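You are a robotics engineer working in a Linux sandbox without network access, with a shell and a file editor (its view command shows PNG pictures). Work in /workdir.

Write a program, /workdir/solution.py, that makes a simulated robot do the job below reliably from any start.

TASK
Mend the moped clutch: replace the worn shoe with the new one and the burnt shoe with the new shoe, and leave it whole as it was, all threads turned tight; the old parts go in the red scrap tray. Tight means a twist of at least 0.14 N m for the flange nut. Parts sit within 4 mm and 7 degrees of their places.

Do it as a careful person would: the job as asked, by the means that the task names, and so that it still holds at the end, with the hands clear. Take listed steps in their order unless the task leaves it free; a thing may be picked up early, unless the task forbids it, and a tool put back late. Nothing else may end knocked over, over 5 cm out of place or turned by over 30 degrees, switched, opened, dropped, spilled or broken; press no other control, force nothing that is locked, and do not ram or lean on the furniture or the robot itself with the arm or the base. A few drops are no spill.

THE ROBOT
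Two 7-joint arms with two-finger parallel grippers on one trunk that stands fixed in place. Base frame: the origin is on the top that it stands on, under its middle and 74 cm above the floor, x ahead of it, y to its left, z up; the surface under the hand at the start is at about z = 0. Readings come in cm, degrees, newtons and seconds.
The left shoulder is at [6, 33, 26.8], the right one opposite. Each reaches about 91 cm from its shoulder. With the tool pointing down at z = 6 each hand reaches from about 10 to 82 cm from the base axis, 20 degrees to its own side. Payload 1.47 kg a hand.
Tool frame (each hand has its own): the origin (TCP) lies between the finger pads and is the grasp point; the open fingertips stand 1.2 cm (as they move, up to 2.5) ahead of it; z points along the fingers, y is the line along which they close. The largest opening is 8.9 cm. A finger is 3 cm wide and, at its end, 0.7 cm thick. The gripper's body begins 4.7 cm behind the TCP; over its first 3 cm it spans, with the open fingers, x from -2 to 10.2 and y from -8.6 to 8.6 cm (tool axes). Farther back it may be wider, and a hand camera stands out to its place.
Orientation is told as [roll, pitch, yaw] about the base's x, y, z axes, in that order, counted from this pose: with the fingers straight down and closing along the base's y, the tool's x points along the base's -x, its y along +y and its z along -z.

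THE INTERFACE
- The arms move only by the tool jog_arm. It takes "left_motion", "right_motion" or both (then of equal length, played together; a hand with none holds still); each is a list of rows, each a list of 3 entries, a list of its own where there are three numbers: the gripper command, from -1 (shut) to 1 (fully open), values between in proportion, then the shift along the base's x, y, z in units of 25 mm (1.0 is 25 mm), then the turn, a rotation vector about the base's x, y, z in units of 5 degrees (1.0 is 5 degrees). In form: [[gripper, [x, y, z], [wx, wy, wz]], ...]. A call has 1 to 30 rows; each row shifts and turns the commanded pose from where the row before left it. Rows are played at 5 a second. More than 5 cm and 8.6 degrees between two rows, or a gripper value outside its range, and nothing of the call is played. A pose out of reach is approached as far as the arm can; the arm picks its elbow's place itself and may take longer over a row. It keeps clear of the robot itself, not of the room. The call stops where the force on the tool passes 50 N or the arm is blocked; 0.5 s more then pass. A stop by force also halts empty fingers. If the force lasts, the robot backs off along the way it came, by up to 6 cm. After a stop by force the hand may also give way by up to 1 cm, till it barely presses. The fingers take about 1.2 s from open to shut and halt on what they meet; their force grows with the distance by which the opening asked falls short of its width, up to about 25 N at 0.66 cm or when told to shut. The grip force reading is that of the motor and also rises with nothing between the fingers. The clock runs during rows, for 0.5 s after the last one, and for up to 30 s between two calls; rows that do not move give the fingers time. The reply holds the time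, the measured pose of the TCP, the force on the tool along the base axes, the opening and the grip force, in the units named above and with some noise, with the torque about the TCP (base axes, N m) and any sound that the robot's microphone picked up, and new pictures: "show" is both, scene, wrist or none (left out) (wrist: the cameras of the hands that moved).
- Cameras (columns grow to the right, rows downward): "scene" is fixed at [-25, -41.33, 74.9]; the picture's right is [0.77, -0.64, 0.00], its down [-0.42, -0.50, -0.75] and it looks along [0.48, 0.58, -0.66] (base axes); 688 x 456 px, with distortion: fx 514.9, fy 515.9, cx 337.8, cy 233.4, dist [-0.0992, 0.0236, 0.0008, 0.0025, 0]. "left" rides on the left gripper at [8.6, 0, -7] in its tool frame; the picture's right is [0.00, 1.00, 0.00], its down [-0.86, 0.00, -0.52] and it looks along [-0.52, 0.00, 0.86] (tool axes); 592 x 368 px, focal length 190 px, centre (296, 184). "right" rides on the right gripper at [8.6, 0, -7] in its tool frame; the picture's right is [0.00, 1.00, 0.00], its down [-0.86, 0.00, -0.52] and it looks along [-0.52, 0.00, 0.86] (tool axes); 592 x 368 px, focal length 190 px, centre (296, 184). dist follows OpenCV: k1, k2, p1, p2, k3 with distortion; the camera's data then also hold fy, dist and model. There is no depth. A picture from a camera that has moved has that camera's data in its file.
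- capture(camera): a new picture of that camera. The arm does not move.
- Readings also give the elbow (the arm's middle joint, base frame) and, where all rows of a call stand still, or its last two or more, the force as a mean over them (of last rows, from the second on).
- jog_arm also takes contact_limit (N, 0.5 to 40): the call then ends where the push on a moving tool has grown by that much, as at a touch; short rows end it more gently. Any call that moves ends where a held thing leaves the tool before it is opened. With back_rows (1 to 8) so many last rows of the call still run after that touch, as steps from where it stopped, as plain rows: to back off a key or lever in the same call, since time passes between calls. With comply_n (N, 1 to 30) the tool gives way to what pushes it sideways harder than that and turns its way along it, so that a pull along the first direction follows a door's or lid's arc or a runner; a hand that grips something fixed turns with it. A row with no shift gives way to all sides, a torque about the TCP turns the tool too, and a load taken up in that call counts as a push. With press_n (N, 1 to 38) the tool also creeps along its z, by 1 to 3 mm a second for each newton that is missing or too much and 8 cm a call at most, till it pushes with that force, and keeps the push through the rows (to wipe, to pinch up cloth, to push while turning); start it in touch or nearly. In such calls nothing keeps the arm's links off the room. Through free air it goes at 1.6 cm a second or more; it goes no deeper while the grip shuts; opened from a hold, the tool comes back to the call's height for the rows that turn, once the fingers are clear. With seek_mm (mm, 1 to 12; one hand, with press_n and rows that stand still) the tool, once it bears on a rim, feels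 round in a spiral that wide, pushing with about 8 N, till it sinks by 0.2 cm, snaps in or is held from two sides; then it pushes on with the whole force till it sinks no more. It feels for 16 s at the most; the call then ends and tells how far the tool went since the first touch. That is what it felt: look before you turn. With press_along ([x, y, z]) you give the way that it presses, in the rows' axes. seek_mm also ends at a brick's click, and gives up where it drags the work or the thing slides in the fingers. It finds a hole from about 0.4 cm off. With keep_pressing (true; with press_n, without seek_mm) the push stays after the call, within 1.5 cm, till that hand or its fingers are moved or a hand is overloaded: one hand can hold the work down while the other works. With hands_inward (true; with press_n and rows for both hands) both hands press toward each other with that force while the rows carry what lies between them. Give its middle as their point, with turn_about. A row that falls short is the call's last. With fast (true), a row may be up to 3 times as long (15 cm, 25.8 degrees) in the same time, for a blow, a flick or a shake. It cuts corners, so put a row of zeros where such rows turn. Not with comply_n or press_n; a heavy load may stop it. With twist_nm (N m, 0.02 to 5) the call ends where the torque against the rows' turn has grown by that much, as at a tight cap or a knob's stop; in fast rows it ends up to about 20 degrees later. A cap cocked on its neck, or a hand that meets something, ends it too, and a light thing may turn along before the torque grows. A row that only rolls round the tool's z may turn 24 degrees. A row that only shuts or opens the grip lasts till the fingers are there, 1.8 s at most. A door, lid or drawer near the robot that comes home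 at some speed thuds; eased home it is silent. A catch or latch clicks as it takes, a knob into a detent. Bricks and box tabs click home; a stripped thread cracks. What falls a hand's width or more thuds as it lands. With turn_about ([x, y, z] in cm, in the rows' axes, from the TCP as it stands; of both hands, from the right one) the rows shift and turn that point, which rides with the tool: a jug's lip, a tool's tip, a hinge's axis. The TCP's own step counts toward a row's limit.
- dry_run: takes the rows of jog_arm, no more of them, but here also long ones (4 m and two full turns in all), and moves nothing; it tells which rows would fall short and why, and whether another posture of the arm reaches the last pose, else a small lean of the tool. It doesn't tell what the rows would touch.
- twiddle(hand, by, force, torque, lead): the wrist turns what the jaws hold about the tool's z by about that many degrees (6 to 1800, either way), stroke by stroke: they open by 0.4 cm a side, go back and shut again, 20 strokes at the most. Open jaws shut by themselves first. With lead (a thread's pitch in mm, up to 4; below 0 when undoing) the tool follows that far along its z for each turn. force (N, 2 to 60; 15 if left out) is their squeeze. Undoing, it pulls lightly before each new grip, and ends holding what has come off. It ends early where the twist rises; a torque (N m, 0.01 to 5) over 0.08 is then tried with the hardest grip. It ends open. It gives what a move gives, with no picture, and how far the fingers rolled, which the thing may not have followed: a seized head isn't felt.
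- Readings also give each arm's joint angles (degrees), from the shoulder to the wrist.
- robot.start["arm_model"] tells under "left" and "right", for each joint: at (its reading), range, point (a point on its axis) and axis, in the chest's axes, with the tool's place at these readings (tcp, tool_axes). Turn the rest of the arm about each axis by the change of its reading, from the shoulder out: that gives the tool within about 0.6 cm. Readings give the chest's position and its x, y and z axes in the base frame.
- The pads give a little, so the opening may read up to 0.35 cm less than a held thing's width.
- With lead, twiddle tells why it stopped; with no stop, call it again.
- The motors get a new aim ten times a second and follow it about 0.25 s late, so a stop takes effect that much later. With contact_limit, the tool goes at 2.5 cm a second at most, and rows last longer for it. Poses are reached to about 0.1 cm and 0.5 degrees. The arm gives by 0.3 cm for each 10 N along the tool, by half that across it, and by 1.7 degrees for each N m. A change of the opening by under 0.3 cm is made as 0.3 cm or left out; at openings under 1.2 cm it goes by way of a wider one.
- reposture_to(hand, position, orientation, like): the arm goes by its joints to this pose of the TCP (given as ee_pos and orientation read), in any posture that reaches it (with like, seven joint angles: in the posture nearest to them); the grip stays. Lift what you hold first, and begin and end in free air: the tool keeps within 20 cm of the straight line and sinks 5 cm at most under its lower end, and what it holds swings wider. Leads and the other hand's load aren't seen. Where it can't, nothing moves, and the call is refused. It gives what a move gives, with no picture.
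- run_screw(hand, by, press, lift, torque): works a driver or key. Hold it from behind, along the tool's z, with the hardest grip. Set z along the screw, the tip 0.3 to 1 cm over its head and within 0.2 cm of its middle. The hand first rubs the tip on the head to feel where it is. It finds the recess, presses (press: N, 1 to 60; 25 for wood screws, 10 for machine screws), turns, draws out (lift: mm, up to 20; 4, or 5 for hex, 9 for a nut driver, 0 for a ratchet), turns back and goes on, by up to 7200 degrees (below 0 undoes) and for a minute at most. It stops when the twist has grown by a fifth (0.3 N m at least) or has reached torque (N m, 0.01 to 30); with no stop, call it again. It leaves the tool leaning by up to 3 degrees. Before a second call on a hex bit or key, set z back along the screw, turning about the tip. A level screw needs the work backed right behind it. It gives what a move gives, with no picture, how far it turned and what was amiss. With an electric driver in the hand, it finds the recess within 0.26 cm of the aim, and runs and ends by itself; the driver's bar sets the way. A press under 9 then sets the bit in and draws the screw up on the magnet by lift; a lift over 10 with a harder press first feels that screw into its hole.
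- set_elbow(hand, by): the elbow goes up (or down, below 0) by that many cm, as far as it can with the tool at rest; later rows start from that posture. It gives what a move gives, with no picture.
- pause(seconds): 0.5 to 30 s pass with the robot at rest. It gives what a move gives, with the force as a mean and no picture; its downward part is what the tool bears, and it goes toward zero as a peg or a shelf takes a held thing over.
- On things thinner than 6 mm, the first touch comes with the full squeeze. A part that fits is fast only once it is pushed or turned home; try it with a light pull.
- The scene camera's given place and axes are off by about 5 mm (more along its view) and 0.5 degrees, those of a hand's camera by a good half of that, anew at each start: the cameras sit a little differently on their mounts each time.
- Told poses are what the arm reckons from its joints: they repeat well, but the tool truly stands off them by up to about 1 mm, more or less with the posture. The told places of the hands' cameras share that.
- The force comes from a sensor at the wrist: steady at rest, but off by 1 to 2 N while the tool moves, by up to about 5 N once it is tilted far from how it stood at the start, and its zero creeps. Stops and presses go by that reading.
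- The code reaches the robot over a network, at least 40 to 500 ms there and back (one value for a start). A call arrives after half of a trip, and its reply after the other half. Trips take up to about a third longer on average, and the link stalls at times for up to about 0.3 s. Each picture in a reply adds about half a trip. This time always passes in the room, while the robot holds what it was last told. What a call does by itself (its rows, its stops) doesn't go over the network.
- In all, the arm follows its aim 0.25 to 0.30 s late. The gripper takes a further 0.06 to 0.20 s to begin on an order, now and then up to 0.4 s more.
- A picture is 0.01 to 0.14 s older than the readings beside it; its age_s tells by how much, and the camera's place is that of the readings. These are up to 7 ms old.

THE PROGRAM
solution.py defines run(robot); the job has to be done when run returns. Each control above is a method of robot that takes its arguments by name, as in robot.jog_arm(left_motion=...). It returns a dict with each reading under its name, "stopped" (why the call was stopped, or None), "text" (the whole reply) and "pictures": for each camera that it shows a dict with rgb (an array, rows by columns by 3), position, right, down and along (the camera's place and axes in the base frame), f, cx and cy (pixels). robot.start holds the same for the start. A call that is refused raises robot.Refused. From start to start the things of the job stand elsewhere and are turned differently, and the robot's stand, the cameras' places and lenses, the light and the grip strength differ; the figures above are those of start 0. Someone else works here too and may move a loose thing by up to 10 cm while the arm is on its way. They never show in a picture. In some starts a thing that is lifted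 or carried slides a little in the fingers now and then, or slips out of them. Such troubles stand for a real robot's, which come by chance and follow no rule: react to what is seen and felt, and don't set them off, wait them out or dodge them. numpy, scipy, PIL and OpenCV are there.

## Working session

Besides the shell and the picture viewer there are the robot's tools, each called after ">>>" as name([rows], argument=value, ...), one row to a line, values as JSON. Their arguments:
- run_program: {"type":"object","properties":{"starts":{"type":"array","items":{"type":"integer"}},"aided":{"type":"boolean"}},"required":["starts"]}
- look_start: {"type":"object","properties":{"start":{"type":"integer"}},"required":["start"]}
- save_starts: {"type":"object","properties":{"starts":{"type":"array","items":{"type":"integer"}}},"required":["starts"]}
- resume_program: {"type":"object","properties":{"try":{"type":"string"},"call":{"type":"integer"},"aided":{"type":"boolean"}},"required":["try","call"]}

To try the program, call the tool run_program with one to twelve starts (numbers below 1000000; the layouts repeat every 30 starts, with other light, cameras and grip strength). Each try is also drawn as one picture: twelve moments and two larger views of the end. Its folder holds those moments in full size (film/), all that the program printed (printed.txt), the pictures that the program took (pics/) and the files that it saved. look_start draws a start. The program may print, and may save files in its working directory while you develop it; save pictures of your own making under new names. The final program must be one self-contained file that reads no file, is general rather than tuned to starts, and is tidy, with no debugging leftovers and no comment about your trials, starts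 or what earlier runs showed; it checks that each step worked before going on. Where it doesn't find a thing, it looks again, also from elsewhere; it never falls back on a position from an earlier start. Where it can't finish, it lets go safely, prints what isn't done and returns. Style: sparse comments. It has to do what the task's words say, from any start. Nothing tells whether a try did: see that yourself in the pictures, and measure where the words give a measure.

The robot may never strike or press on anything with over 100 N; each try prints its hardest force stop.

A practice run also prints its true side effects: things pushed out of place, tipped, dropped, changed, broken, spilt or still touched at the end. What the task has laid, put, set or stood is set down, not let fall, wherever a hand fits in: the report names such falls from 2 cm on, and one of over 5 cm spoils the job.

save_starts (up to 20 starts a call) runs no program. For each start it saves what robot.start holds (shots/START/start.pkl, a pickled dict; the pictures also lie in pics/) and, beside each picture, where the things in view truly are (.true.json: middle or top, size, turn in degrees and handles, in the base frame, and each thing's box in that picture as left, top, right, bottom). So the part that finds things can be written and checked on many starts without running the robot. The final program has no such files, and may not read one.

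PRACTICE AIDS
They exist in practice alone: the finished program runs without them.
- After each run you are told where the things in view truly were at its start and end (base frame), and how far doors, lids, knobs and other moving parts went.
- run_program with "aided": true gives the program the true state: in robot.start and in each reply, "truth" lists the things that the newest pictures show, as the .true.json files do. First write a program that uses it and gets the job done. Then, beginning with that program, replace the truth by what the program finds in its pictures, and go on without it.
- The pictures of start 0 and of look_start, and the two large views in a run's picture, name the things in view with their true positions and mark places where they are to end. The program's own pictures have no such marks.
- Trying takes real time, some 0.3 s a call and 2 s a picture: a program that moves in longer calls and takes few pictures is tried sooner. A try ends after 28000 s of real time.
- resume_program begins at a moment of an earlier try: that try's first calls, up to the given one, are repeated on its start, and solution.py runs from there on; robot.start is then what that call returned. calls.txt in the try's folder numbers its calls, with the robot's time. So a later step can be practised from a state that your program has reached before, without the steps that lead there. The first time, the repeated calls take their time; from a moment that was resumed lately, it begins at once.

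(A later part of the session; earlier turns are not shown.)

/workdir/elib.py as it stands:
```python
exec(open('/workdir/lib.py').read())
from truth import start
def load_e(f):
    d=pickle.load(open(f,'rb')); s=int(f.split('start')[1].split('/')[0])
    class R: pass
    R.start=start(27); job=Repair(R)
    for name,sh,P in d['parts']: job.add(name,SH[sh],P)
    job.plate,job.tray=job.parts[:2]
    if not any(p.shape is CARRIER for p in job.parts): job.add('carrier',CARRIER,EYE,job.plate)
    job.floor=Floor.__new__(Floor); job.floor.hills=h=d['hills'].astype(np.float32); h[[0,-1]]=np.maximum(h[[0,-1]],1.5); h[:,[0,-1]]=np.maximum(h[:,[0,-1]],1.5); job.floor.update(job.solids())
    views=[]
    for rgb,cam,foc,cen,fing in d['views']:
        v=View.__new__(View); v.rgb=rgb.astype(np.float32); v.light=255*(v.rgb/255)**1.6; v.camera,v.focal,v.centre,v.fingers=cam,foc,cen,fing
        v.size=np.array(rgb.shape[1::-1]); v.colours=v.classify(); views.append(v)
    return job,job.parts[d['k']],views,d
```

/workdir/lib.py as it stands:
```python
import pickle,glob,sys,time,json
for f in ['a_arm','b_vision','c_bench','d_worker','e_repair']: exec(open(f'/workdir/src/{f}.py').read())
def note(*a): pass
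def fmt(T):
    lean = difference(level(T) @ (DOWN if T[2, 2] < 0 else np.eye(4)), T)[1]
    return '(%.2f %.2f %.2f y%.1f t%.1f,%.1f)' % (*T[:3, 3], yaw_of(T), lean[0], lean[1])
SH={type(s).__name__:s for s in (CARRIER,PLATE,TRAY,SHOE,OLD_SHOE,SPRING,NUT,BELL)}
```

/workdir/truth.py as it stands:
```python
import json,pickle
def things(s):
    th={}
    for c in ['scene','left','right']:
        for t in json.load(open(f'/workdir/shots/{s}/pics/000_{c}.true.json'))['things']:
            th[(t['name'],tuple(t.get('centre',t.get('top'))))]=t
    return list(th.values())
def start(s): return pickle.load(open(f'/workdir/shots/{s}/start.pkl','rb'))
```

```bash
cd /workdir; cat t40.py; ls runs/053_start11/e06*.pkl runs/053_start11/e07*.pkl; awk -F'[][ ]' '$2>=643 && $2<=710' runs/053_start11/log.txt | cut -c1-200
```

```text
exec(open('/workdir/elib.py').read())
from PIL import Image
rows=[]
for f in sys.argv[1:]:
    job,part,views,d=load_e(f)
    if d['reach']>3: job.catch_up(part,views)
    else: views=job.unhidden(part,views)
    T,s=job.examine(part,views,d['reach']); c=apply(T,part.shape.middle); print(f,s,c.round(1),fmt(T),job.floor.hill(c))
    row=[];row2=[]
    for v in views:
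        u=v.project(c[None])[0].astype(int)
        if not((u>0).all() and (u<v.size).all()): continue
        ev=job.evidence(part,v)[0]; a=v.rgb.astype(np.uint8).copy(); b=np.dstack([np.clip(127+127*ev,0,255).astype(np.uint8)]*3)
        out=[]
        for im in (a,b):
            im=np.pad(im,((200,200),(200,200),(0,0)))[u[1]+200-30:u[1]+200+30,u[0]+200-35:u[0]+200+35]
            im=cv2.resize(im,None,fx=4,fy=4,interpolation=cv2.INTER_CUBIC)
            for sol in part.shape.solids:
                cv2.polylines(im,[cv2.convexHull(((v.project(apply(T,sol))-u+[35.5,30.5])*4).astype(np.int32))],True,(255,0,0),1)
            out.append(im)
        row.append(np.vstack(out))
    row=row[:5]
    while len(row)<5: row.append(np.zeros((480,280,3),np.uint8))
    rows.append(np.hstack(row))
Image.fromarray(np.vstack(rows)).save('v/a.png')
runs/053_start11/e076.pkl
[643 1007] ===== DRILL nut (5.65 -0.48 9.82 y4.9 t0.1,0.0)
[647 1011]    path 24 
[648 1017]    at (35.13 -7.47 19.03 y-104.2 t0.1,0.1) [ 69.   8. -15. 114.   2.  58. 128.]
[650 1017]    path 11 
[651 1020]    at (35.15 -7.50 19.04 y170.5 t-0.1,0.0) [ 62.   8.  -8. 114.   1.  58.  44.]
[653 1020]    path 12 
[654 1024]    at (35.12 -7.47 19.11 y80.6 t-0.2,0.1) [ 54.   8.  -0. 114.   0.  58. -45.]
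[656 1024]    path 11 
[657 1027]    at (35.14 -7.44 18.93 y-4.0 t0.1,0.2) [  54.    8.    0.  114.    0.   58. -130.]
[658 1027] refit new shoe BAD n0 0.00 d[0. 0. 0.] r[0. 0. 0.]
[658 1027] refit new shoe ok n167 0.99 d[ 0.06 -0.04 -0.01] r[0.  0.  0.1]
[658 1027] refit new shoe ok n163 0.99 d[ 0.05 -0.02 -0.02] r[0.  0.  0.1]
[658 1027]    found nut 0.68 [ 36.34 -27.42   1.01] yaw -61 tilt 95 TRUE ([34.1, -7.9, 1.8], -67.0, 101)
[659 1027]    path 8 
[660 1036]    at (33.34 -26.81 12.97 y-13.3 t-0.2,-0.3) [  63.   43.    4.   72.   -4.   65. -126.]
[662 1036]    short:  6: the arm would meet the other arm; short by 0.3 cm and 5.0 degrees;
[663 1036]    short:  6: the arm would meet the other arm; short by 0.3 cm and 6.0 degrees;
[664 1036]    short:  12: the arm would meet the other arm; short by 0.7 cm and 5.0 degrees
[665 1036]    short:  6: the arm would meet the other arm; short by 0.3 cm and 7.0 degrees;
[666 1036]    short:  16: the arm would meet the other arm; short by 1.1 cm and 6.0 degrees
[667 1036]    short:  7: the arm would meet the other arm; short by 0.3 cm and 8.0 degrees;
[668 1036]    path 27 
[669 1043]    at (39.26 -26.85 12.94 y-165.4 t0.2,-0.1) [ 76.  54. -30.  57.  24.  74.  65.]
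[671 1043]    path 7 
[672 1045]    at (37.64 -24.79 13.00 y-113.4 t-0.1,-0.1) [ 86.  50. -40.  70.  32.  71. 112.]
[673 1045]    found nut 0.49 [ 36.4  -28.34   0.97] yaw 172 tilt 102 TRUE ([34.1, -7.9, 1.8], -67.0, 101)
[674 1045]    path 1 
[675 1054]    at (37.64 -24.81 12.99 y-113.6 t-0.1,-0.1) [ 86.  50. -40.  70.  32.  71. 112.]
[676 1055]    reposture [ 74.  48. -20.  70.  16.  71. 120.] [ 74.  45. -20.  71.  15.  67. 120.] None
[677 1056]    reposture [ 61.  47.   0.  71.   0.  67. 128.] [ 64.  43.  -3.  71.   2.  66. 127.] None
[678 1056]    path 20 
[679 1061]    at (37.45 -26.17 9.01 y89.8 t-0.0,-0.1) [ 47.  51.  24.  68. -20.  65. -18.]
[679 1061] approach nut 75.95 1058 0 (37.40 -26.21 4.02 y90.0 t0.0,0.0)
[682 1070] dragged nut [-2.25 -3.9   0.  ] False (37.40 -26.21 4.02 y90.0 t0.0,0.0) (35.20 -30.12 3.98 y89.9 t-0.0,-0.1) None
[684 1072]    lag 12.46 (35.17 -30.17 6.54 y89.9 t-0.0,-0.1) [ 54.  60.  22.  56. -21.  68. -16.]
[685 1073]    lag 12.46 (35.17 -30.17 6.54 y89.9 t-0.0,-0.1) [ 54.  60.  22.  56. -21.  68. -16.]
[686 1074]    lag 12.46 (35.17 -30.18 6.54 y89.9 t-0.0,-0.1) [ 54.  60.  22.  56. -21.  68. -16.]
[687 1074]    short:  1: the arm would meet the other arm; short by 0.8 cm and 6.0 degrees;
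[688 1074]    short:  1: the arm would meet the other arm; short by 1.1 cm and 6.0 degrees;
[689 1074]    short:  1: the arm would meet the other arm; short by 0.6 cm and 0.0 degrees;
[690 1074]    short:  1: the arm would meet the other arm; short by 0.6 cm and 0.0 degrees;
[691 1076]    lag 21.47 (35.18 -30.17 6.53 y89.9 t-0.0,-0.1) [ 54.  60.  22.  56. -21.  68. -16.]
[692 1077]    lag 21.47 (35.17 -30.17 6.53 y89.9 t-0.0,-0.1) [ 54.  60.  22.  56. -21.  68. -16.]
[693 1078]    lag 21.47 (35.18 -30.17 6.53 y89.9 t-0.0,-0.1) [ 54.  60.  22.  56. -21.  68. -16.]
[694 1078] MISHAP FellShort('the left arm could not change its posture (it found no way there; nothing moved)')
[695 1078]    lag 9.47 (35.18 -30.17 6.53 y89.9 t-0.0,-0.1) [ 54.  60.  22.  56. -21.  68. -16.]
[696 1079]    lag 9.47 (35.18 -30.17 6.53 y89.9 t-0.0,-0.1) [ 54.  60.  22.  56. -21.  68. -16.]
[697 1080]    lag 9.47 (35.17 -30.17 6.53 y89.9 t-0.0,-0.1) [ 54.  60.  22.  56. -21.  68. -16.]
[698 1080]    short:  1: the arm would meet the other arm; short by 1.2 cm and 2.0 degrees;
[699 1080]    short:  1: the arm would meet the other arm; short by 1.5 cm and 6.0 degrees;
[700 1080]    short:  1: the arm would meet the other arm; short by 0.6 cm and 0.0 degrees;
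[701 1080]    short:  1: the arm would meet the other arm; short by 0.6 cm and 0.0 degrees;
[702 1082]    lag 21.49 (35.18 -30.16 6.51 y89.9 t-0.0,-0.1) [ 54.  60.  22.  56. -21.  68. -16.]
[703 1083]    lag 21.49 (35.18 -30.16 6.51 y89.9 t-0.0,-0.1) [ 54.  60.  22.  56. -21.  68. -16.]
[704 1084]    lag 21.49 (35.18 -30.16 6.51 y89.9 t-0.0,-0.1) [ 54.  60.  22.  56. -21.  68. -16.]
[705 1086]    reposture [60. -9.  0. 56.  0. 68.  0.] [ 54.  -3.   5. 109.   0.  74.   0.] None
[706 1086]    path 13 
[707 1089]    at (35.27 -27.58 7.83 y172.1 t0.1,0.1) [64. 50.  1. 68. -1. 62. 57.]
[707 1089] approach nut 27.75 42 1.8 (35.28 -27.55 2.87 y172.4 t0.0,0.0)
[710 1097] missed nut 0.0 0.01ls: cannot access 'runs/053_start11/e06*.pkl': No such file or directory
```

```bash
cd /workdir; sed -n 1,250p src/b_vision.py
```

```text
# ---------------------------------------------------------------- pictures

TINTS = {'yellow': (.5, .5, -1), 'orange': (1, -1, 0), 'blue': (-.8, -.2, 1), 'red': (1, -.5, -.5),
         'light': (.33, .33, .33), 'any': (0, 0, 0)}


def between(value, low, high, soft=.04):
    return np.clip(np.minimum(value - low, high - value) / (2 * soft) + .5, 0, 1)


class View:
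    """A picture of the hand camera. mount is the error of the camera's told pose."""

    def __init__(self, picture, mount, hand, width):
        self.rgb = picture['rgb'].astype(np.float32)
        self.light = 255 * (self.rgb / 255) ** 1.6
        told = pose(*picture['position'])
        told[:3, :3] = np.transpose([picture['right'], picture['down'], picture['along']])
        self.camera = told @ mount
        self.focal = picture['f']
        self.centre = np.array([picture['cx'], picture['cy']]) - .5
        self.size = np.array(self.rgb.shape[1::-1])
        self.fingers = self.cover([apply(hand, finger_points(width, side)) for side in (1, -1)], 2)
        self.fingers[int(.88 * self.size[1]):] = True
        self.colours = self.classify()

    def classify(self):
        red, green, blue = cv2.split(np.log(cv2.GaussianBlur(self.rgb, (0, 0), .6) + 4))
        r, b = red - green, blue - green
        greenish = (between(r, -.5, -.12) * between(b, -.4, .08) > .5) & ~self.fingers
        bright = green - np.median(green[greenish] if greenish.any() else green)
        if greenish.mean() > .05:  # the mat serves as a colour reference
            r, b = r - np.median(r[greenish]) - .25, b - np.median(b[greenish]) - .14
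        colours = {'mat': between(r, -.5, -.13) * between(b, -.4, .04),
                   'yellow': between(r, -.1, .5) * between(b, -9, -.7),
                   'orange': between(r, .2, .85) * between(b, -9, -.15),
                   'red': between(r, .7, 9) * between(b, -.5, .4),
                   'blue': between(r, -9, -.15) * between(b, .2, 9),
                   'brass': between(r, -.05, .4) * between(b, -9, -.14),
                   'grey': between(r, -.13, .15) * between(b, -.2, .2)}
        colours['light'] = colours['grey'] * between(bright, .4, 9, .15)
        colours['plain'] = between(r, -.13, .3) * between(b, -.35, .2)
        colours['bluish'] = between(b, .14, 9)
        return {name: (image * ~self.fingers).astype(np.float32) for name, image in colours.items()}

    def unlike(self, mask):
        """How far each pixel's colour is from the usual yellow within a mask, from 0 to 1; mere shadows do not count."""
        shades = np.log(self.rgb + 4)
        shades -= np.median(shades[mask & ~self.fingers], 0) if (mask & ~self.fingers).any() else 0
        unlike = cv2.morphologyEx(between(norm(shades, axis=2), .45, 99, .15), cv2.MORPH_CLOSE, np.ones((3, 3), np.uint8))
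        paler = cv2.erode(between(shades[..., 2] - shades[..., 1], .35, 99, .1) * mask, np.ones((2, 2), np.uint8))
        return unlike * cv2.dilate(paler, np.ones((8, 8), np.uint8))

    def darker(self, mask):
        """How far each pixel is darker in red than is usual within a mask, from 0 to 1; print does not count."""
        shade = cv2.morphologyEx(np.log(self.rgb[..., 0] + 4), cv2.MORPH_CLOSE, np.ones((11, 11), np.uint8))
        return between(np.median(shade[mask]) - shade, .2, 99, .08)

    def project(self, points):
        local = (points - self.camera[:3, 3]) @ self.camera[:3, :3]
        return self.focal * local[..., :2] / np.maximum(local[..., 2:], .5) + self.centre

    def ground(self, z):
        """The point at height z that each pixel looks at."""
        pixels = (np.indices(self.size).T - self.centre) / self.focal
        rays = np.dstack([pixels, np.ones(pixels.shape[:2])]) @ self.camera[:3, :3].T
        return self.camera[:3, 3] + rays * (z - self.camera[2, 3]) / np.minimum(rays[..., 2:], -1e-3)

    def cover(self, solids, grow=1):
        """Mask of the pixels that convex point sets hide, grown or shrunk by some pixels."""
        mask = np.zeros(self.rgb.shape[:2], np.uint8)
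        for points in solids:
            cv2.fillConvexPoly(mask, cv2.convexHull(np.round(self.project(points)).astype(np.int32)), 1)
        return (cv2.dilate if grow > 0 else cv2.erode)(mask, np.ones((2 * abs(grow) + 1,) * 2, np.uint8)) > 0

    def sample(self, image, points):
        """An image's values at a two-dimensional array of points, 0 outside."""
        pixels = self.project(points).astype(np.float32)
        return cv2.remap(image, pixels[..., 0], pixels[..., 1], cv2.INTER_LINEAR)

    def match(self, edges, T, hidden, reach):
        """For each visible model point: the point, the picture's edge near it, its normal, and if there is one."""
        eye = apply(inv(T), self.camera[:3, 3])
        local, tangent, outward = edges[:, :3], edges[:, 3:6], edges[:, 6:9]
        pixels = self.project(apply(T, local))
        facing = ((eye - local) * outward).sum(1) / norm(eye - local, axis=1)
        seen = ((pixels > 3) & (pixels < self.size - 4)).all(1) & ((edges[:, 12] == 0) | (facing * edges[:, 12] > .03))
        column, row = np.round(pixels[seen]).astype(int).T
        seen[seen] = ~hidden[row, column]
        local, pixels, tint = local[seen], pixels[seen], edges[seen, 9:12]
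        if not seen.any():
            return local, pixels, pixels, seen[seen]
        along = self.project(apply(T, local + .01 * tangent[seen])) - pixels
        normal = along[:, ::-1] * [1, -1] / norm(along, axis=1)[:, None]
        normal *= np.sign(((self.project(apply(T, local + .01 * outward[seen])) - pixels) * normal).sum(1))[:, None]
        offsets = np.arange(-reach - 1, reach + 1.1, .5)
        grid = (pixels[:, None] + normal[:, None] * offsets[:, None]).astype(np.float32)
        profile = cv2.remap(self.light, grid[..., 0], grid[..., 1], cv2.INTER_CUBIC, borderMode=cv2.BORDER_REPLICATE)
        fall = profile[:, :-2] - profile[:, 2:]
        fall = np.where(tint.any(1)[:, None], (fall * tint[:, None]).sum(2), norm(fall, axis=2) / 1.7)
        before, peak, after = fall[:, :-2], fall[:, 1:-1], fall[:, 2:]
        strong = (peak >= before) & (peak >= after) & (peak > .8 + .03 * profile[:, 2:-2].mean(2))
        merit = np.where(strong, peak, 0) * np.exp(-.5 * (offsets[2:-2] / reach) ** 2)
        best = np.arange(len(local)), merit.argmax(1)
        curve = np.minimum(before[best] - 2 * peak[best] + after[best], -1e-6)
        offset = offsets[2:-2][best[1]] + .25 * np.clip((before[best] - after[best]) / curve, -2, 2)
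        return local, pixels + normal * offset[:, None], normal, merit[best] > 0


class Fit:
    """Fits the edges of a rigid group, given as (shape, offset) members, to pictures.

    spread is the leeway of the pose along and about its own axes; solids hide the edges that lie below their tops.
    """

    def __init__(self, members, views, start, spread, solids=(), reaches=(6, 4, 2.5, 1.5), mount_spread=(0,) * 6):
        spread = np.r_[spread, mount_spread, .25]
        free = np.flatnonzero(spread)
        state = np.zeros(13)
        pairs = [(view, shape, offset,
                  view.fingers | view.cover([s for s in solids if s[:, 2].max() > (start @ offset)[2, 3] + shape.top]))
                 for view in views for shape, offset in members]

        def placed(x):
            """Each member's pose as the camera would see it without the mount error x."""
            T, undo = start @ nudge(x[:6]), inv(nudge(x[6:12]))
            return [view.camera @ undo @ inv(view.camera) @ T @ offset for view, _, offset, _ in pairs]

        def residuals(x):
            return np.concatenate([((pair[0].project(apply(T, local)) - edge) * normal).sum(1) + x[12]
                                   for pair, T, (local, edge, normal, _) in zip(pairs, placed(x), matches)])

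        for reach in reaches:
            matches = [view.match(shape.edges(apply(inv(T), view.camera[:3, 3])), T, hidden, reach)
                       for (view, shape, _, hidden), T in zip(pairs, placed(state))]
            found = np.concatenate([match[3] for match in matches])
            for _ in range(3):
                error = residuals(state)
                J = np.transpose([(residuals(state + 1e-3 * np.eye(13)[k]) - error) / 1e-3 for k in free])
                weight = found / (1 + (error / (.3 * reach)) ** 2) ** 2 / (.25 * reach) ** 2
                normal_matrix = J.T @ (J * weight[:, None]) + np.diag(spread[free] ** -2)
                state[free] -= np.linalg.solve(normal_matrix, J.T @ (weight * error) + state[free] / spread[free] ** 2)
        self.pose, self.mount = start @ nudge(state[:6]), nudge(state[6:12])
        self.count = int((found & (abs(residuals(state)) < .8)).sum())
        self.share = self.count / max(len(found), 1)
        self.good = self.share > members[0][0].share and self.count >= members[0][0].count


def spot(shape, view, area, height=0., cell=.3):
    """Poses within area (x0, x1, y0, y1) at which the picture has a shape's colours, as (score, pose), best first."""
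    half = int(max(abs(points[:, :2]).max() for points, _, _ in shape.colours) / cell * 1.42) + 1
    xs, ys = (np.arange(low - half * cell, high + (half + 1) * cell, cell) for low, high in (area[:2], area[2:]))
    grid = np.stack(np.meshgrid(xs, ys, [height], indexing='ij'), -1)[:, :, 0]
    layers = [view.sample(view.colours[colour], grid + [0, 0, points[0, 2]]) for points, colour, _ in shape.colours]
    yaws = np.arange(0, shape.period, shape.yaw_step)
    scores = np.zeros((len(yaws), len(xs), len(ys)), np.float32)
    for score, yaw in zip(scores, yaws):
        for layer, (points, _, weight) in zip(layers, shape.colours):
            kernel = np.zeros((2 * half + 1,) * 2, np.float32)
            cells = np.round(apply(pose(yaw=yaw), points)[:, :2] / cell).astype(int) + half
            np.add.at(kernel, tuple(cells.T), weight / len(points))
            score += cv2.filter2D(layer, -1, kernel, borderType=cv2.BORDER_CONSTANT)
    scores, grid = scores[:, half:-half, half:-half], grid[half:-half, half:-half]
    best, found = scores.max(0), []
    while len(found) < 4 and best.max() > shape.score:
        i, j = np.unravel_index(best.argmax(), best.shape)
        found.append((float(best[i, j]), pose(*grid[i, j], yaws[scores[:, i, j].argmax()])))
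        best[norm(grid - grid[i, j], axis=2) < shape.spacing] = 0
    return found


def match_outline(shape, views, evidence, near, reach, floor, tilt):
    """The pose, within 45 degrees of a tilt, at which a shape covers most evidence, and how well (about 1 at best).

    evidence holds, for each view, an image for each of the shape's hues.
    """
    rng = np.random.default_rng(0)
    skin, normals = (shape.skin[0] - shape.middle).astype(np.float32), shape.skin[1].astype(np.float32)
    hue, size = shape.hue_at(shape.skin[0]), norm(skin, axis=1).mean()

    def scores(turns, places, blurred, n):
        R = turns.as_matrix().astype(np.float32).transpose(0, 2, 1)
        points, outward, total = skin[:n] @ R + places[:, None].astype(np.float32), normals[:n] @ R, 0
        for view, images in zip(views, blurred):
            sight = view.camera[:3, 3] - places
            facing = (outward @ (sight / norm(sight, axis=1)[:, None])[..., None].astype(np.float32))[..., 0]
            for k, image in enumerate(images):
                mine = hue[:n] == k
                total += 4 * (np.maximum(facing[:, mine], 0) * view.sample(image, points[:, mine])).sum(1) / n / len(views)
        ground, z = floor.under(points, 0), points[..., 2]
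        sunk = np.clip(ground - z - .2 * (ground > 0), 0, .5).mean(1) + np.maximum(-z.min(1), 0)
        support = np.where(floor.hill(points) > 0, 1, floor.under(points, 1))
        afloat = np.maximum((z - support).min(1) - .2, 0)
        steady = np.exp(60 * ((R[:, :, 2] @ shape.rests.T).max(1) - 1))
        ruled_out = (abs(np.degrees(np.arccos(np.clip(R[:, 2, 2], -1, 1))) - tilt) > 45) | (floor.hill(places) > 2)
        return total - .5 * sunk - .1 * afloat + .06 * steady * (ground.max(1) < 1) - ruled_out

    step = max(.4, reach / 70)
    xs, ys = (np.arange(-reach, reach + step, step) + centre for centre in apply(near, shape.middle)[:2])
    grid = np.stack(np.meshgrid(xs, ys, np.arange(.5, 11, .5), indexing='ij'), -1).reshape(len(xs), -1, 3)
    hull = np.mean([view.sample(cv2.GaussianBlur(np.max(images, 0), (0, 0), 2 * size), grid)
                    for view, images in zip(views, evidence)], 0)
    above = grid[..., 2] - floor.under(grid, 4)
    weight = np.exp(12 * (hull - (floor.hill(grid) > 2.)) - .5 * np.maximum(above - size, 0), dtype=float).ravel()
    places = grid.reshape(-1, 3)[rng.choice(weight.size, 4000 if tilt == 90 else 2500, p=weight / weight.sum())]
    places += rng.normal(0, .25 * size, places.shape)
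    turns = Rotation.from_euler('zxz', rng.uniform([0, tilt - 35, 0], [360, tilt + 35, 360], places.shape), degrees=True)
    for stage in range(8):
        scale, n = .75 ** stage, int(80 * 1.42 ** stage)
        blurred = [[cv2.GaussianBlur(image, (0, 0), .6 + size * scale) for image in images] for images in evidence]
        best = scores(turns, places, blurred, n)
        keep = np.argsort(-best)[:len(best) // 2]
        turns, places, best = turns[keep], places[keep], best[keep]
        for _ in range(6 + 7 * stage):
            stride = scale * rng.random((len(best), 1))
            new_turns = Rotation.from_rotvec(rng.normal(0, .35, places.shape) * stride) * turns
            new_places = places + rng.normal(0, .2 * size, places.shape) * stride
            score = scores(new_turns, new_places, blurred, n)
            better = score > best
            turns = Rotation.from_quat(np.where(better[:, None], new_turns.as_quat(), turns.as_quat()))
            places, best = np.where(better[:, None], new_places, places), np.maximum(score, best)
    k = best.argmax()
    return pose(*places[k]) @ spin(turns[k].as_rotvec(degrees=True)) @ pose(*-shape.middle), float(best[k])


# ---------------------------------------------------------------- shapes

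def edge(points, tangent, outward, tint, facing=0):
    """Edge points; the tint falls in the outward direction. facing 1 or -1: only seen from outside or inside."""
    n = len(points)
    return np.c_[points, np.broadcast_to(tangent, (n, 3)), np.broadcast_to(outward, (n, 3)),
                 np.tile([*TINTS[tint], facing], (n, 1))]


def arc(radius, first, last, z, n, tint, sign=1, facing=0, centre=(0, 0, 0)):
    angles = first + (last - first) * (np.arange(n) + .5) / n
    return edge(polar(radius, angles, z) + centre, polar(1, angles + 90), polar(sign, angles), tint, facing * sign)


def outline(corners, z, n, tint, sign=1, facing=0, closed=True):
    corners = np.c_[np.array(corners)[:, :2], np.full(len(corners), z)]
    sides = list(zip(corners, np.roll(corners, -1, 0)))[:None if closed else -1]
    return np.vstack([edge(a + np.outer((np.arange(n) + 1) / (n + 1), b - a), (b - a) / norm(b - a),
                           sign * np.cross(b - a, [0, 0, 1]) / norm(b - a), tint, facing * sign) for a, b in sides])


def oblong(x, y, z=0.):
    return np.array([(x, -y, z), (x, y, z), (-x, y, z), (-x, -y, z)], float)
```

```bash
cd /workdir; ls runs/053_start11/e*.pkl | head -8; cat elib.py; python t40.py runs/053_start11/e658.pkl runs/053_start11/e673.pkl
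```

```text
runs/053_start11/e076.pkl
runs/053_start11/e094.pkl
runs/053_start11/e1015.pkl
runs/053_start11/e1053.pkl
runs/053_start11/e1079.pkl
runs/053_start11/e1099.pkl
runs/053_start11/e1162.pkl
runs/053_start11/e1189.pkl
exec(open('/workdir/lib.py').read())
from truth import start
def load_e(f):
    d=pickle.load(open(f,'rb')); s=int(f.split('start')[1].split('/')[0])
    class R: pass
    R.start=start(27); job=Repair(R)
    for name,sh,P in d['parts']: job.add(name,SH[sh],P)
    job.plate,job.tray=job.parts[:2]
    if not any(p.shape is CARRIER for p in job.parts): job.add('carrier',CARRIER,EYE,job.plate)
    job.floor=Floor.__new__(Floor); job.floor.hills=h=d['hills'].astype(np.float32); h[[0,-1]]=np.maximum(h[[0,-1]],1.5); h[:,[0,-1]]=np.maximum(h[:,[0,-1]],1.5); job.floor.update(job.solids())
    views=[]
    for rgb,cam,foc,cen,fing in d['views']:
        v=View.__new__(View); v.rgb=rgb.astype(np.float32); v.light=255*(v.rgb/255)**1.6; v.camera,v.focal,v.centre,v.fingers=cam,foc,cen,fing
        v.size=np.array(rgb.shape[1::-1]); v.colours=v.classify(); views.append(v)
    return job,job.parts[d['k']],views,d
runs/053_start11/e658.pkl 0.6855227958192465 [ 36.4 -27.5   1. ] (36.36 -26.95 1.11 y-176.4 t-77.9,-4.9) 0.0
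runs/053_start11/e673.pkl 0.48952223240566217 [ 36.4 -28.3   1. ] (36.49 -27.71 1.11 y172.4 t-77.3,10.3) 0.0
```

View /workdir/v/a.png

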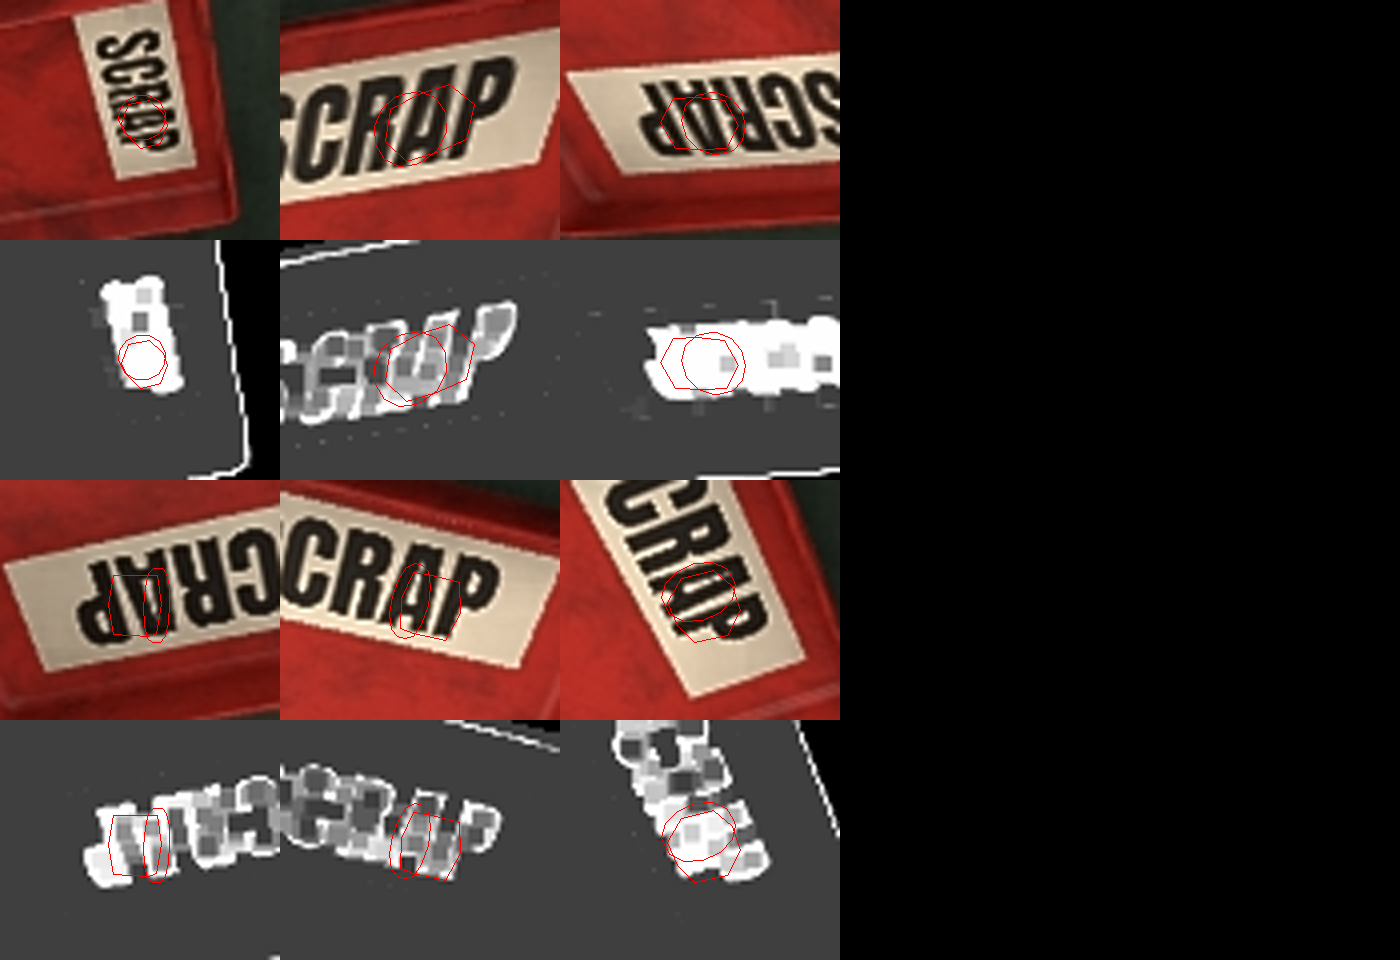

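```bash
cd /workdir; sed -n 250,480p src/b_vision.py
```

```text
    return np.array([(x, -y, z), (x, y, z), (-x, y, z), (-x, -y, z)], float)


def ring(radius, z=0., n=24, centre=(0, 0, 0)):
    return polar(radius, np.arange(n) * 360 / n, z) + centre


def border(corners, n=8):
    return np.vstack([np.linspace(a, b, n, endpoint=False) for a, b in zip(corners, np.roll(corners, -1, 0))])


def prism(corners, bottom, top):
    return np.vstack([corners * [1, 1, 0] + [0, 0, z] for z in (bottom, top)])


def sector(inner, outer, first, last):
    return polar(np.array([[inner], [outer]]), np.linspace(first, last, 4)).reshape(-1, 3)


class Grip:
    """A pose of the tool in a part's frame, the width that it meets, and how far the fingers open for it."""

    def __init__(self, T, width, opening, cost=0.):
        self.pose, self.width, self.opening, self.cost = T, width, opening, cost

    @cached_property
    def hand(self):
        """The hand's points in the tool frame, with the fingers open and shut."""
        return np.vstack([hand_points(self.opening), hand_points(self.width)])


class Shape:
    """A kind of thing: its edges, its colours as (points, colour, weight), and the convex solids that it is made of.

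    A loose one has grips for when it lies upright, and pinches (point, closing axis, width) for when it does not.
    It comes clear of its seat at rise, goes in with a force of push, and is home within that distance of the seat.
    If it misses, it feels for the seat in a spiral, whose width in mm is given for the first try and for later ones.
    When it is being turned upright, it may be let go as high as falls (nearly upright, and on its side); slope limits
    how far its own x axis and the fingers' closing line may then be off level. One that rolls is turned face by face.
    """
    period, yaw_step, spacing, score = 360, 6, 5., .6
    share, count, falls, slope, rolls, spirals = .5, 30, (1.2, 1.2), 1., False, (0, 0)
    lines, underside, covers, hues, lookalikes = None, None, [], ['plain'], [EYE]
    grips, seated_grips, turns = [], None, [EYE]

    @property
    def top(self):
        """Solids that rise above this height can hide the edges."""
        return max(self.lines[:, 2].max() + .6, 1.3)

    @cached_property
    def skin(self):
        """Points spread over the surface, in random order, and their outward normals."""
        rng, hulls = np.random.default_rng(0), [ConvexHull(solid) for solid in self.solids]
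        faces = np.vstack([hull.points[hull.simplices] for hull in hulls])
        areas = norm(np.cross(faces[:, 1] - faces[:, 0], faces[:, 2] - faces[:, 0]), axis=1).cumsum()
        chosen = rng.permutation(np.searchsorted(areas, np.linspace(0, areas[-1], 1500, endpoint=False)))
        points = (faces[chosen] * rng.dirichlet((1, 1, 1), len(chosen))[..., None]).sum(1)
        normals = np.vstack([hull.equations[:, :3] for hull in hulls])[chosen]
        beyond = np.c_[points + .03 * normals, np.ones(len(points))]
        outside = np.all([(beyond @ hull.equations.T).max(1) > 0 for hull in hulls], 0)
        return points[outside], normals[outside]

    @cached_property
    def points(self):
        return np.vstack(self.solids + [self.skin[0][:60]])

    @cached_property
    def middle(self):
        return self.skin[0].mean(0)

    @cached_property
    def rests(self):
        """The directions that can point up while it lies on a level top."""
        planes = ConvexHull(self.points).equations
        feet = self.middle - planes[:, :3] * (planes @ [*self.middle, 1])[:, None]
        return -planes[(feet @ planes[:, :3].T + planes[:, 3]).max(1) < 1e-3, :3]

    def hue_at(self, points):
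        return np.zeros(len(points), int)

    def edges(self, eye):
        return self.lines if eye[2] > 0 or self.underside is None else self.underside


class Plate(Shape):
    period, hues = 180, ['brass']
    bolts = oblong(4.1, 5.9)
    lines = np.vstack([outline(oblong(5.18, 7.), .77, 30, 'yellow', facing=-1),
                       outline(oblong(5.18, 7.), 0, 30, 'yellow', facing=1)]
                      + [outline(ring(.56, n=6, centre=bolt), z, 3, 'yellow', -1, facing)
                         for bolt in bolts for z, facing in ((1.22, -1), (.77, 1))])
    colours = [(border(oblong(4.7, 6.6, .8))[abs(border(oblong(4.7, 6.6))[:, 1]) > 4], 'yellow', .7),
               (border(oblong(6.6, 8.2)), 'mat', .5), (ring(3., .8), 'mat', -.5)]
    solids = [prism(oblong(5.2, 7), 0, .8)]
    covers = [prism(ring(5.7), 2.8, 7), prism(ring(1.6), 7, 9.9)]
    score, share = .55, .65


class Carrier(Shape):
    solids = ([prism(ring(4.75), 2.8, 3.5), prism(ring(.85), 3.5, 6.6), prism(ring(.6), 6.6, 9.9)]
              + [prism(ring(1.1, n=8, centre=(0, pin, 0)), 3.5, 5.5) for pin in (3.7, -3.7)]
              + [prism(ring(.56, n=6, centre=bolt), 0, 1.25) for bolt in Plate.bolts])


class Tray(Shape):
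    period, spacing, hues = 180, 10., ['red']
    lines = outline(oblong(9.4, 7.4), 2.5, 26, 'red', facing=-1)
    colours = [(np.vstack([border(oblong(9.2, 7.2, 2.)), border(oblong(8.4, 6.4, 2.))]), 'red', .6),
               (border(oblong(11., 9., 2.)), 'mat', .4), (border(oblong(10.3, 8.3, 2.)), 'red', -.4)]
    solids = [prism(oblong(9.6, 7.6), 0, .4)] + [prism(oblong(*half) + side * np.array(middle), 0, 2.5)
                                                 for half, middle in (((.3, 7.6), (9.3, 0, 0)), ((9.6, .3), (0, 7.3, 0)))
                                                 for side in (1, -1)]
    ends = [oblong(2.6, 5.9, .4) + [x, 0, 0] for x in (6.3, -6.3)]  # one of them bears a printed label
    share = .7


PIVOT = np.array([3.7, 0, 0])
POSTS = polar(3.7, np.array([37.5, 132.5]))


def shoe_edges(tint):
    return np.vstack([arc(2.51, 3, 150, 1.83, 40, tint, -1), arc(4.89, 2, 21, 1.83, 6, tint),
                      arc(1.18, 180, 360, 1.83, 20, tint, centre=PIVOT),
                      arc(.39, 0, 360, 1.83, 14, tint, -1, centre=PIVOT),
                      outline(polar(np.array([4.5, 2.5]), 152.6), 1.83, 10, tint, closed=False)])


def shoe_solids(radius):
    corners = [sector(2.5, radius, a, a + 32) for a in (24, 56, 88, 120)]
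    corners += [sector(2.5, 4.88, 0, 24), ring(1.18, n=10, centre=PIVOT)]
    return [prism(c, 0, 1.85) for c in corners] + [prism(ring(.25, n=6, centre=post), 1.8, 2.8) for post in POSTS]


class Shoe(Shape):
    lines = np.vstack([shoe_edges('light'), arc(4.46, 27, 146, 1.81, 40, 'light'), arc(5.17, 27, 146, 1.8, 40, 'orange'),
                       outline(polar(np.array([4.5, 5.2]), 23.6), 1.8, 3, 'orange', closed=False),
                       outline(polar(np.array([5.2, 4.5]), 148.7), 1.8, 3, 'orange', closed=False)])
    underside = lines * (np.arange(13) != 2)
    face = polar(np.array([[3.], [3.9]]), np.arange(-10, 150, 8), 1.8).reshape(-1, 3)
    around = np.vstack([polar(6., np.arange(0, 160, 12), 1.8), polar(1.6, np.arange(30, 150, 20), 1.8),
                        polar(3.7, np.array([-32, 166]), 1.8)])
    colours = [(polar(4.83, np.arange(28, 146, 5), 1.8), 'orange', .4), (face, 'light', .35),
               (around, 'light', -.25), (around, 'mat', .25)]
    solids = shoe_solids(5.18)
    share, play, hues = .7, (.3, .15, .3, 1, 3, 3), ['plain', 'orange']
    rise, push, home, spirals, seated_grips = 2.2, 4.5, .35, (0, 2), 3
    grips = [Grip(tool(*polar(3.7, angle, .75 + .024 * abs(lean)), angle + side) @ spin([0, lean, 0]) @ pose(z=-2),
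                  3., 4.1, .8 * abs(lean) + .06 * abs(angle - 85))
             for lean in (0, 10, -10, 18, -18, 26, -26) for side in (90, -90)
             for angle in (85, 73, 97, 61, 109, 49, 121, 37, 133)]
    turns = [pose(yaw=yaw) for yaw in (0, 9, -9)]  # it slides through the fingers along its arc
    pinches = ([(polar(3.7, angle, .9), polar(1, angle), 2.75) for angle in range(20, 150, 15)]
               + [(PIVOT + [0, 0, .9], polar(1, angle), 2.4) for angle in (-20, 0, 20)]
               + [(polar(3.7, angle, .9), (0, 0, 1), 1.8) for angle in (0, 70, 85, 100)])

    def hue_at(self, points):
        return (norm(points[:, :2], axis=1) > 4.5) & (points[:, 1] > .44 * points[:, 0]) & (len(self.hues) > 1)


class OldShoe(Shoe):
    lines = np.vstack([shoe_edges('any'), arc(4.92, 27, 146, 1.8, 40, 'any')])
    underside = lines * (np.arange(13) != 2)
    colours = [(Shoe.face, 'grey', .65), (Shoe.around, 'grey', -.35), (Shoe.around, 'mat', .35)]
    solids = shoe_solids(4.95)
    share, hues = .6, ['plain']


class Spring(Shape):
    period, spacing, count, hues = 180, 2.5, 20, ['bluish']
    eyes = np.array([(2.5, 0, 0), (-2.5, 0, 0)])
    lines = np.vstack([np.vstack([arc(.54, first, first + 280, .16, 14, 'blue', centre=eye),
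                                  arc(.31, 0, 360, .16, 12, 'blue', -1, centre=eye)])
                       for eye, first in zip(eyes, (-140, 40))])
    colours = [(np.array([(x, y, .55) for x in np.linspace(-1.2, 1.2, 9) for y in (-.25, 0, .25)]), 'blue', .6),
               (np.vstack([ring(.42, .15, 8, eye) for eye in eyes]), 'blue', .4),
               (border(oblong(3.6, 1.1, .5)), 'blue', -.8)]
    lookalikes = [pose(z=.54) @ spin([roll, 0, 0]) @ pose(z=-.54) for roll in range(0, 360, 45)]
    solids = ([prism(polar(.56, np.arange(22.5, 360, 45)), -1.45, 1.45)[:, ::-1] + [0, 0, .52]]
              + [prism(ring(.54, n=10, centre=eye), 0, .18) for eye in eyes])
    play = (.2, .1, .1, 1, 2, 1.5)
    rise, push, home, falls, slope, rolls = 1.4, 2.5, .45, (.1, .1), .3, True
    grips = [Grip(pose(yaw=yaw) @ tool(1.9, 0, 2.72, 0), 1.04, 1.9) for yaw in (0, 180)]
    pinches = ([((x, 0, .54), polar(1, angle)[::-1], 1.04) for x in (0, 1.5, -1.5) for angle in range(0, 180, 15)]
               + [((0, 0, .1), (1, 0, 0), 6.05)])

    def edges(self, eye):
        side = np.cross([1, 0, 0], eye - [0, 0, .56])
        side /= norm(side)
        axis = np.linspace([-1.1, 0, .56], [1.1, 0, .56], 10)
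        return np.vstack([self.lines] + [edge(axis + .48 * s, [1, 0, 0], s, 'blue') for s in (side, -side)])


class Nut(Shape):
    period, yaw_step, spacing, count, score, hues = 60, 15, 2.5, 14, .5, ['brass']
    lines = np.vstack([outline(ring(.99, n=6), 1.28, 4, 'yellow', facing=-1),
                       arc(.53, 0, 360, 1.28, 16, 'yellow', -1), arc(1.08, 0, 360, .1, 30, 'yellow', facing=1)])
    underside = np.vstack([arc(1.08, 0, 360, 0, 30, 'yellow'), arc(.53, 0, 360, 0, 16, 'yellow', -1)])
    lookalikes = [pose(yaw=yaw) for yaw in (0, 20, 40)]
    colours = [(ring(.72, 1.28, 12), 'brass', .65), (ring(2.1, .6), 'mat', .35), (ring(2.1, .6), 'brass', -.6)]
    solids = [prism(ring(1.08, n=12), 0, .25), prism(ring(.99, n=6), .25, 1.3)]
    play = (.15, .05, .03, .3, .3, .3)
    rise, push, home, falls, spirals = 1.05, 3., .18, (1.2, .1), (3, 3)
    grips = [Grip(tool(0, 0, 2.8, yaw), 1.68, 3.2) for yaw in range(0, 360, 60)]
    pinches = [((0, 0, .65), polar(1, angle), 1.8) for angle in range(0, 180, 15)] + [((0, 0, .65), (0, 0, 1), 1.5)]


class Bell(Shape):
    period, spacing, count = 60, 8., 50
    holes = polar(3.6, np.arange(30, 360, 60))
    lines = np.vstack([arc(5.57, 0, 360, 3.36, 120, 'any', facing=-1), arc(5.65, 0, 360, 0, 80, 'any', facing=1)]
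                      + [arc(.81, 0, 360, 3.38, 16, 'light', -1, centre=hole) for hole in holes])
    underside = np.vstack([arc(5.65, 0, 360, 0, 80, 'any'), arc(5.33, 0, 360, 0, 80, 'light', -1)])
    lookalikes = [pose(yaw=yaw) for yaw in (0, 20, 40)]
    colours = [(np.vstack([ring(5., 3.4), polar(3.6, np.arange(0, 360, 60), 3.4)]), 'light', .7),
               (holes + [0, 0, 3.4], 'light', -.3), (ring(6.8, 3.4), 'mat', .3), (ring(6.4, 3.4), 'light', -.4)]
    solids = [prism(ring(5.65), 0, 3.4), prism(ring(1.56, n=12), 3.4, 5.)]
    play = (.2, .15, .3, 1, 2, 3)
    rise, push, home, spirals = 6.8, 7., .3, (0, 3)
    grips = [Grip(tool(0, 0, 6.05, yaw), 3.1, 4.6) for yaw in range(0, 360, 30)]
    pinches = ([((0, 0, 4.7), polar(1, angle), 3.1) for angle in range(0, 180, 15)]
               + [(polar(4.8, angle, 1.7), (0, 0, 1), 3.4) for angle in range(0, 360, 30)]
               + [(polar(5.45, angle, 1.1), polar(1, angle), .5) for angle in range(0, 360, 30)])


PLATE, CARRIER, TRAY = Plate(), Carrier(), Tray()
SHOE, OLD_SHOE, SPRING, NUT, BELL = Shoe(), OldShoe(), Spring(), Nut(), Bell()
```

```bash
cd /workdir; awk -F'[][ ]' '$2>=925 && $2<=975' runs/053_start16/log.txt | cut -c1-200 | tail -45; cat t39.py; cat ed.py
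```

```text
[925 1577]    at (37.90 4.76 7.50 y-25.3 t0.0,0.0) [  24.    7.   17.  137.   -4.   36. -161.]
[925 1577] approach spring 100.62 93 6.05 (37.88 4.75 2.63 y-25.0 t0.0,0.0)
[928 1584] gripped spring 6.12 -0.11 [-0.3 -0.2  0.9]
[930 1586]    path 20 6 6 6 6 6 6 6 6 7 7 7 7 8 8 7 6 6 6 6 6
[937 1595]    at (10.65 -10.49 5.95 y-39.7 t28.9,34.8) [  48.   41.   28.   98.    7.   82. -146.]
[939 1599] set down spring 0.15 (10.19 -10.18 1.06 y-130.0 t28.8,34.6) (10.61 -10.52 2.62 y-39.7 t28.8,34.7)
[943 1604]    short:  5: the arm would meet the other arm; short by 0.1 cm and 5.0 degrees;
[944 1604]    short:  6: the arm would meet the other arm; short by 0.1 cm and 13.0 degrees
[945 1604]    path 1 
[946 1606]    at (11.92 -11.58 18.99 y-32.4 t-0.3,-0.1) [  49.   -2.   33.  125.    1.   56. -131.]
[947 1607]    reposture [  66.   -1.   16.  125.    1.   56. -130.] [  49.   -2.   33.  125.    1.   56. -131.] None
[948 1609]    reposture [  82.   -1.    0.  125.    0.   56. -130.] [  49.   -2.   33.  125.    1.   56. -131.] None
[949 1609]    short:  1: the arm would meet the other arm; short by 0.6 cm and 6.0 degrees;
[950 1609]    short:  6: the arm would meet the other arm; short by 0.1 cm and 13.0 degrees
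[951 1609]    short:  9: the arm would meet the other arm; short by 0.0 cm and 6.0 degrees;
[952 1609]    short:  10: the arm would meet the other arm; short by 0.1 cm and 4.0 degrees
[953 1609]    path 1 
[954 1611]    at (11.94 -11.58 19.00 y-32.4 t0.2,-0.1) [  49.   -1.   33.  125.    1.   57. -131.]
[955 1612]    reposture [  66.   -1.   16.  125.    0.   57. -130.] [  49.   -1.   33.  125.    1.   57. -131.] None
[956 1613]    reposture [  82.   -1.    0.  125.    0.   57. -130.] [  49.   -1.   33.  125.    1.   57. -131.] None
[957 1613]    short:  9: the arm would meet the other arm; short by 0.0 cm and 6.0 degrees;
[958 1613]    short:  10: the arm would meet the other arm; short by 0.1 cm and 4.0 degrees
[959 1613]    short:  1: the arm would meet the other arm; short by 0.6 cm and 6.0 degrees;
[960 1613]    path 11 
[961 1616]    at (10.22 -10.19 19.01 y49.5 t-0.0,0.1) [ 48.  -5.  36. 128.   4.  56. -49.]
[963 1616]    path 1 
[964 1618]    at (10.24 -10.20 19.01 y49.4 t-0.0,0.1) [ 48.  -5.  36. 128.   4.  56. -49.]
[966 1618]    lag 8.99 (10.24 -10.19 19.01 y49.4 t-0.0,0.1) [ 48.  -5.  36. 128.   4.  56. -49.]
[967 1619]    lag 8.99 (10.24 -10.19 19.01 y49.4 t-0.0,0.1) [ 48.  -5.  36. 128.   4.  56. -49.]
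[968 1620]    lag 8.99 (10.24 -10.19 19.01 y49.4 t-0.0,0.1) [ 48.  -5.  36. 128.   4.  56. -49.]
[970 1620] MISHAP FellShort('the left arm could not change its posture (it found no way there; nothing moved)')
[972 1621]    path 8 
[973 1624]    at (11.37 -8.66 9.15 y50.1 t0.1,-0.3) [ 47.   4.  36. 138.  -4.  39. -44.]
[973 1624] approach spring 8.01 2 1.04 (11.42 -8.73 2.72 y49.9 t0.0,0.0)
[974 1624] refit spring BAD n29 0.40 d[0.16 0.06 0.  ] r[0.  0.  0.7]
import sys,os
SRC=sys.argv[1]
_l=open('/workdir/elib.py').read().replace("exec(open('/workdir/lib.py').read())","exec(open('/workdir/lib.py').read().replace('/workdir/src/','/workdir/%s/'%SRC))")
exec(_l)
from multiprocessing import Pool
cv2.setNumThreads(1)
def one(f):
  try:
    job,part,views,d=load_e(f); t0=time.time(); moved=[]
    if hasattr(job,'catch_up'):
        if d['reach']>3:
            before=[p.pose for p in job.parts]; job.catch_up(part,views)
            moved=[(p.name,round(apart(p.pose,b),1),round(wrap(yaw_of(p.pose)-yaw_of(b)))) for p,b in zip(job.parts,before) if apart(p.pose,b)>.4]
        else: views=job.unhidden(part,views)
    T,s=job.examine(part,views,d['reach'])
    mid=apply(T,(part.shape.points.min(0)+part.shape.points.max(0))/2)
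    tr=min([t for t in d['truth'] if part.name in t['name'] and 'centre' in t],key=lambda t:norm(mid-t['centre']))
    return f,(part.name,d['reach'],s,norm(mid-tr['centre']),abs(tilt_of(T)-tr.get('tilt',0)),len(views),moved,time.time()-t0)
  except Exception as e: return f,repr(e)
if __name__=='__main__':
    rows=pickle.load(open('elist.pkl','rb')); rng=np.random.default_rng(0)
    fs=[r[0] for r in rows if (r[3]<10 and rng.random()<.75) or rng.random()<.1]
    fs=sys.argv[3:] or fs
    res=dict(Pool(2).map(one,fs,1)); pickle.dump(res,open(sys.argv[2],'wb'))
    if sys.argv[3:]:
        for k,v in res.items(): print(k,v)
def sub(f,a,b):
    s=open(f).read(); assert s.count(a)==1,(f,a,s.count(a)); open(f,'w').write(s.replace(a,b))
def between(f,a,b,new):
    s=open(f).read(); i=s.index(a); j=s.index(b,i); open(f,'w').write(s[:i]+new+s[j:])
A,B,C,D,E=['/workdir/src/%s.py'%n for n in ('a_arm','b_vision','c_bench','d_worker','e_repair')]
```

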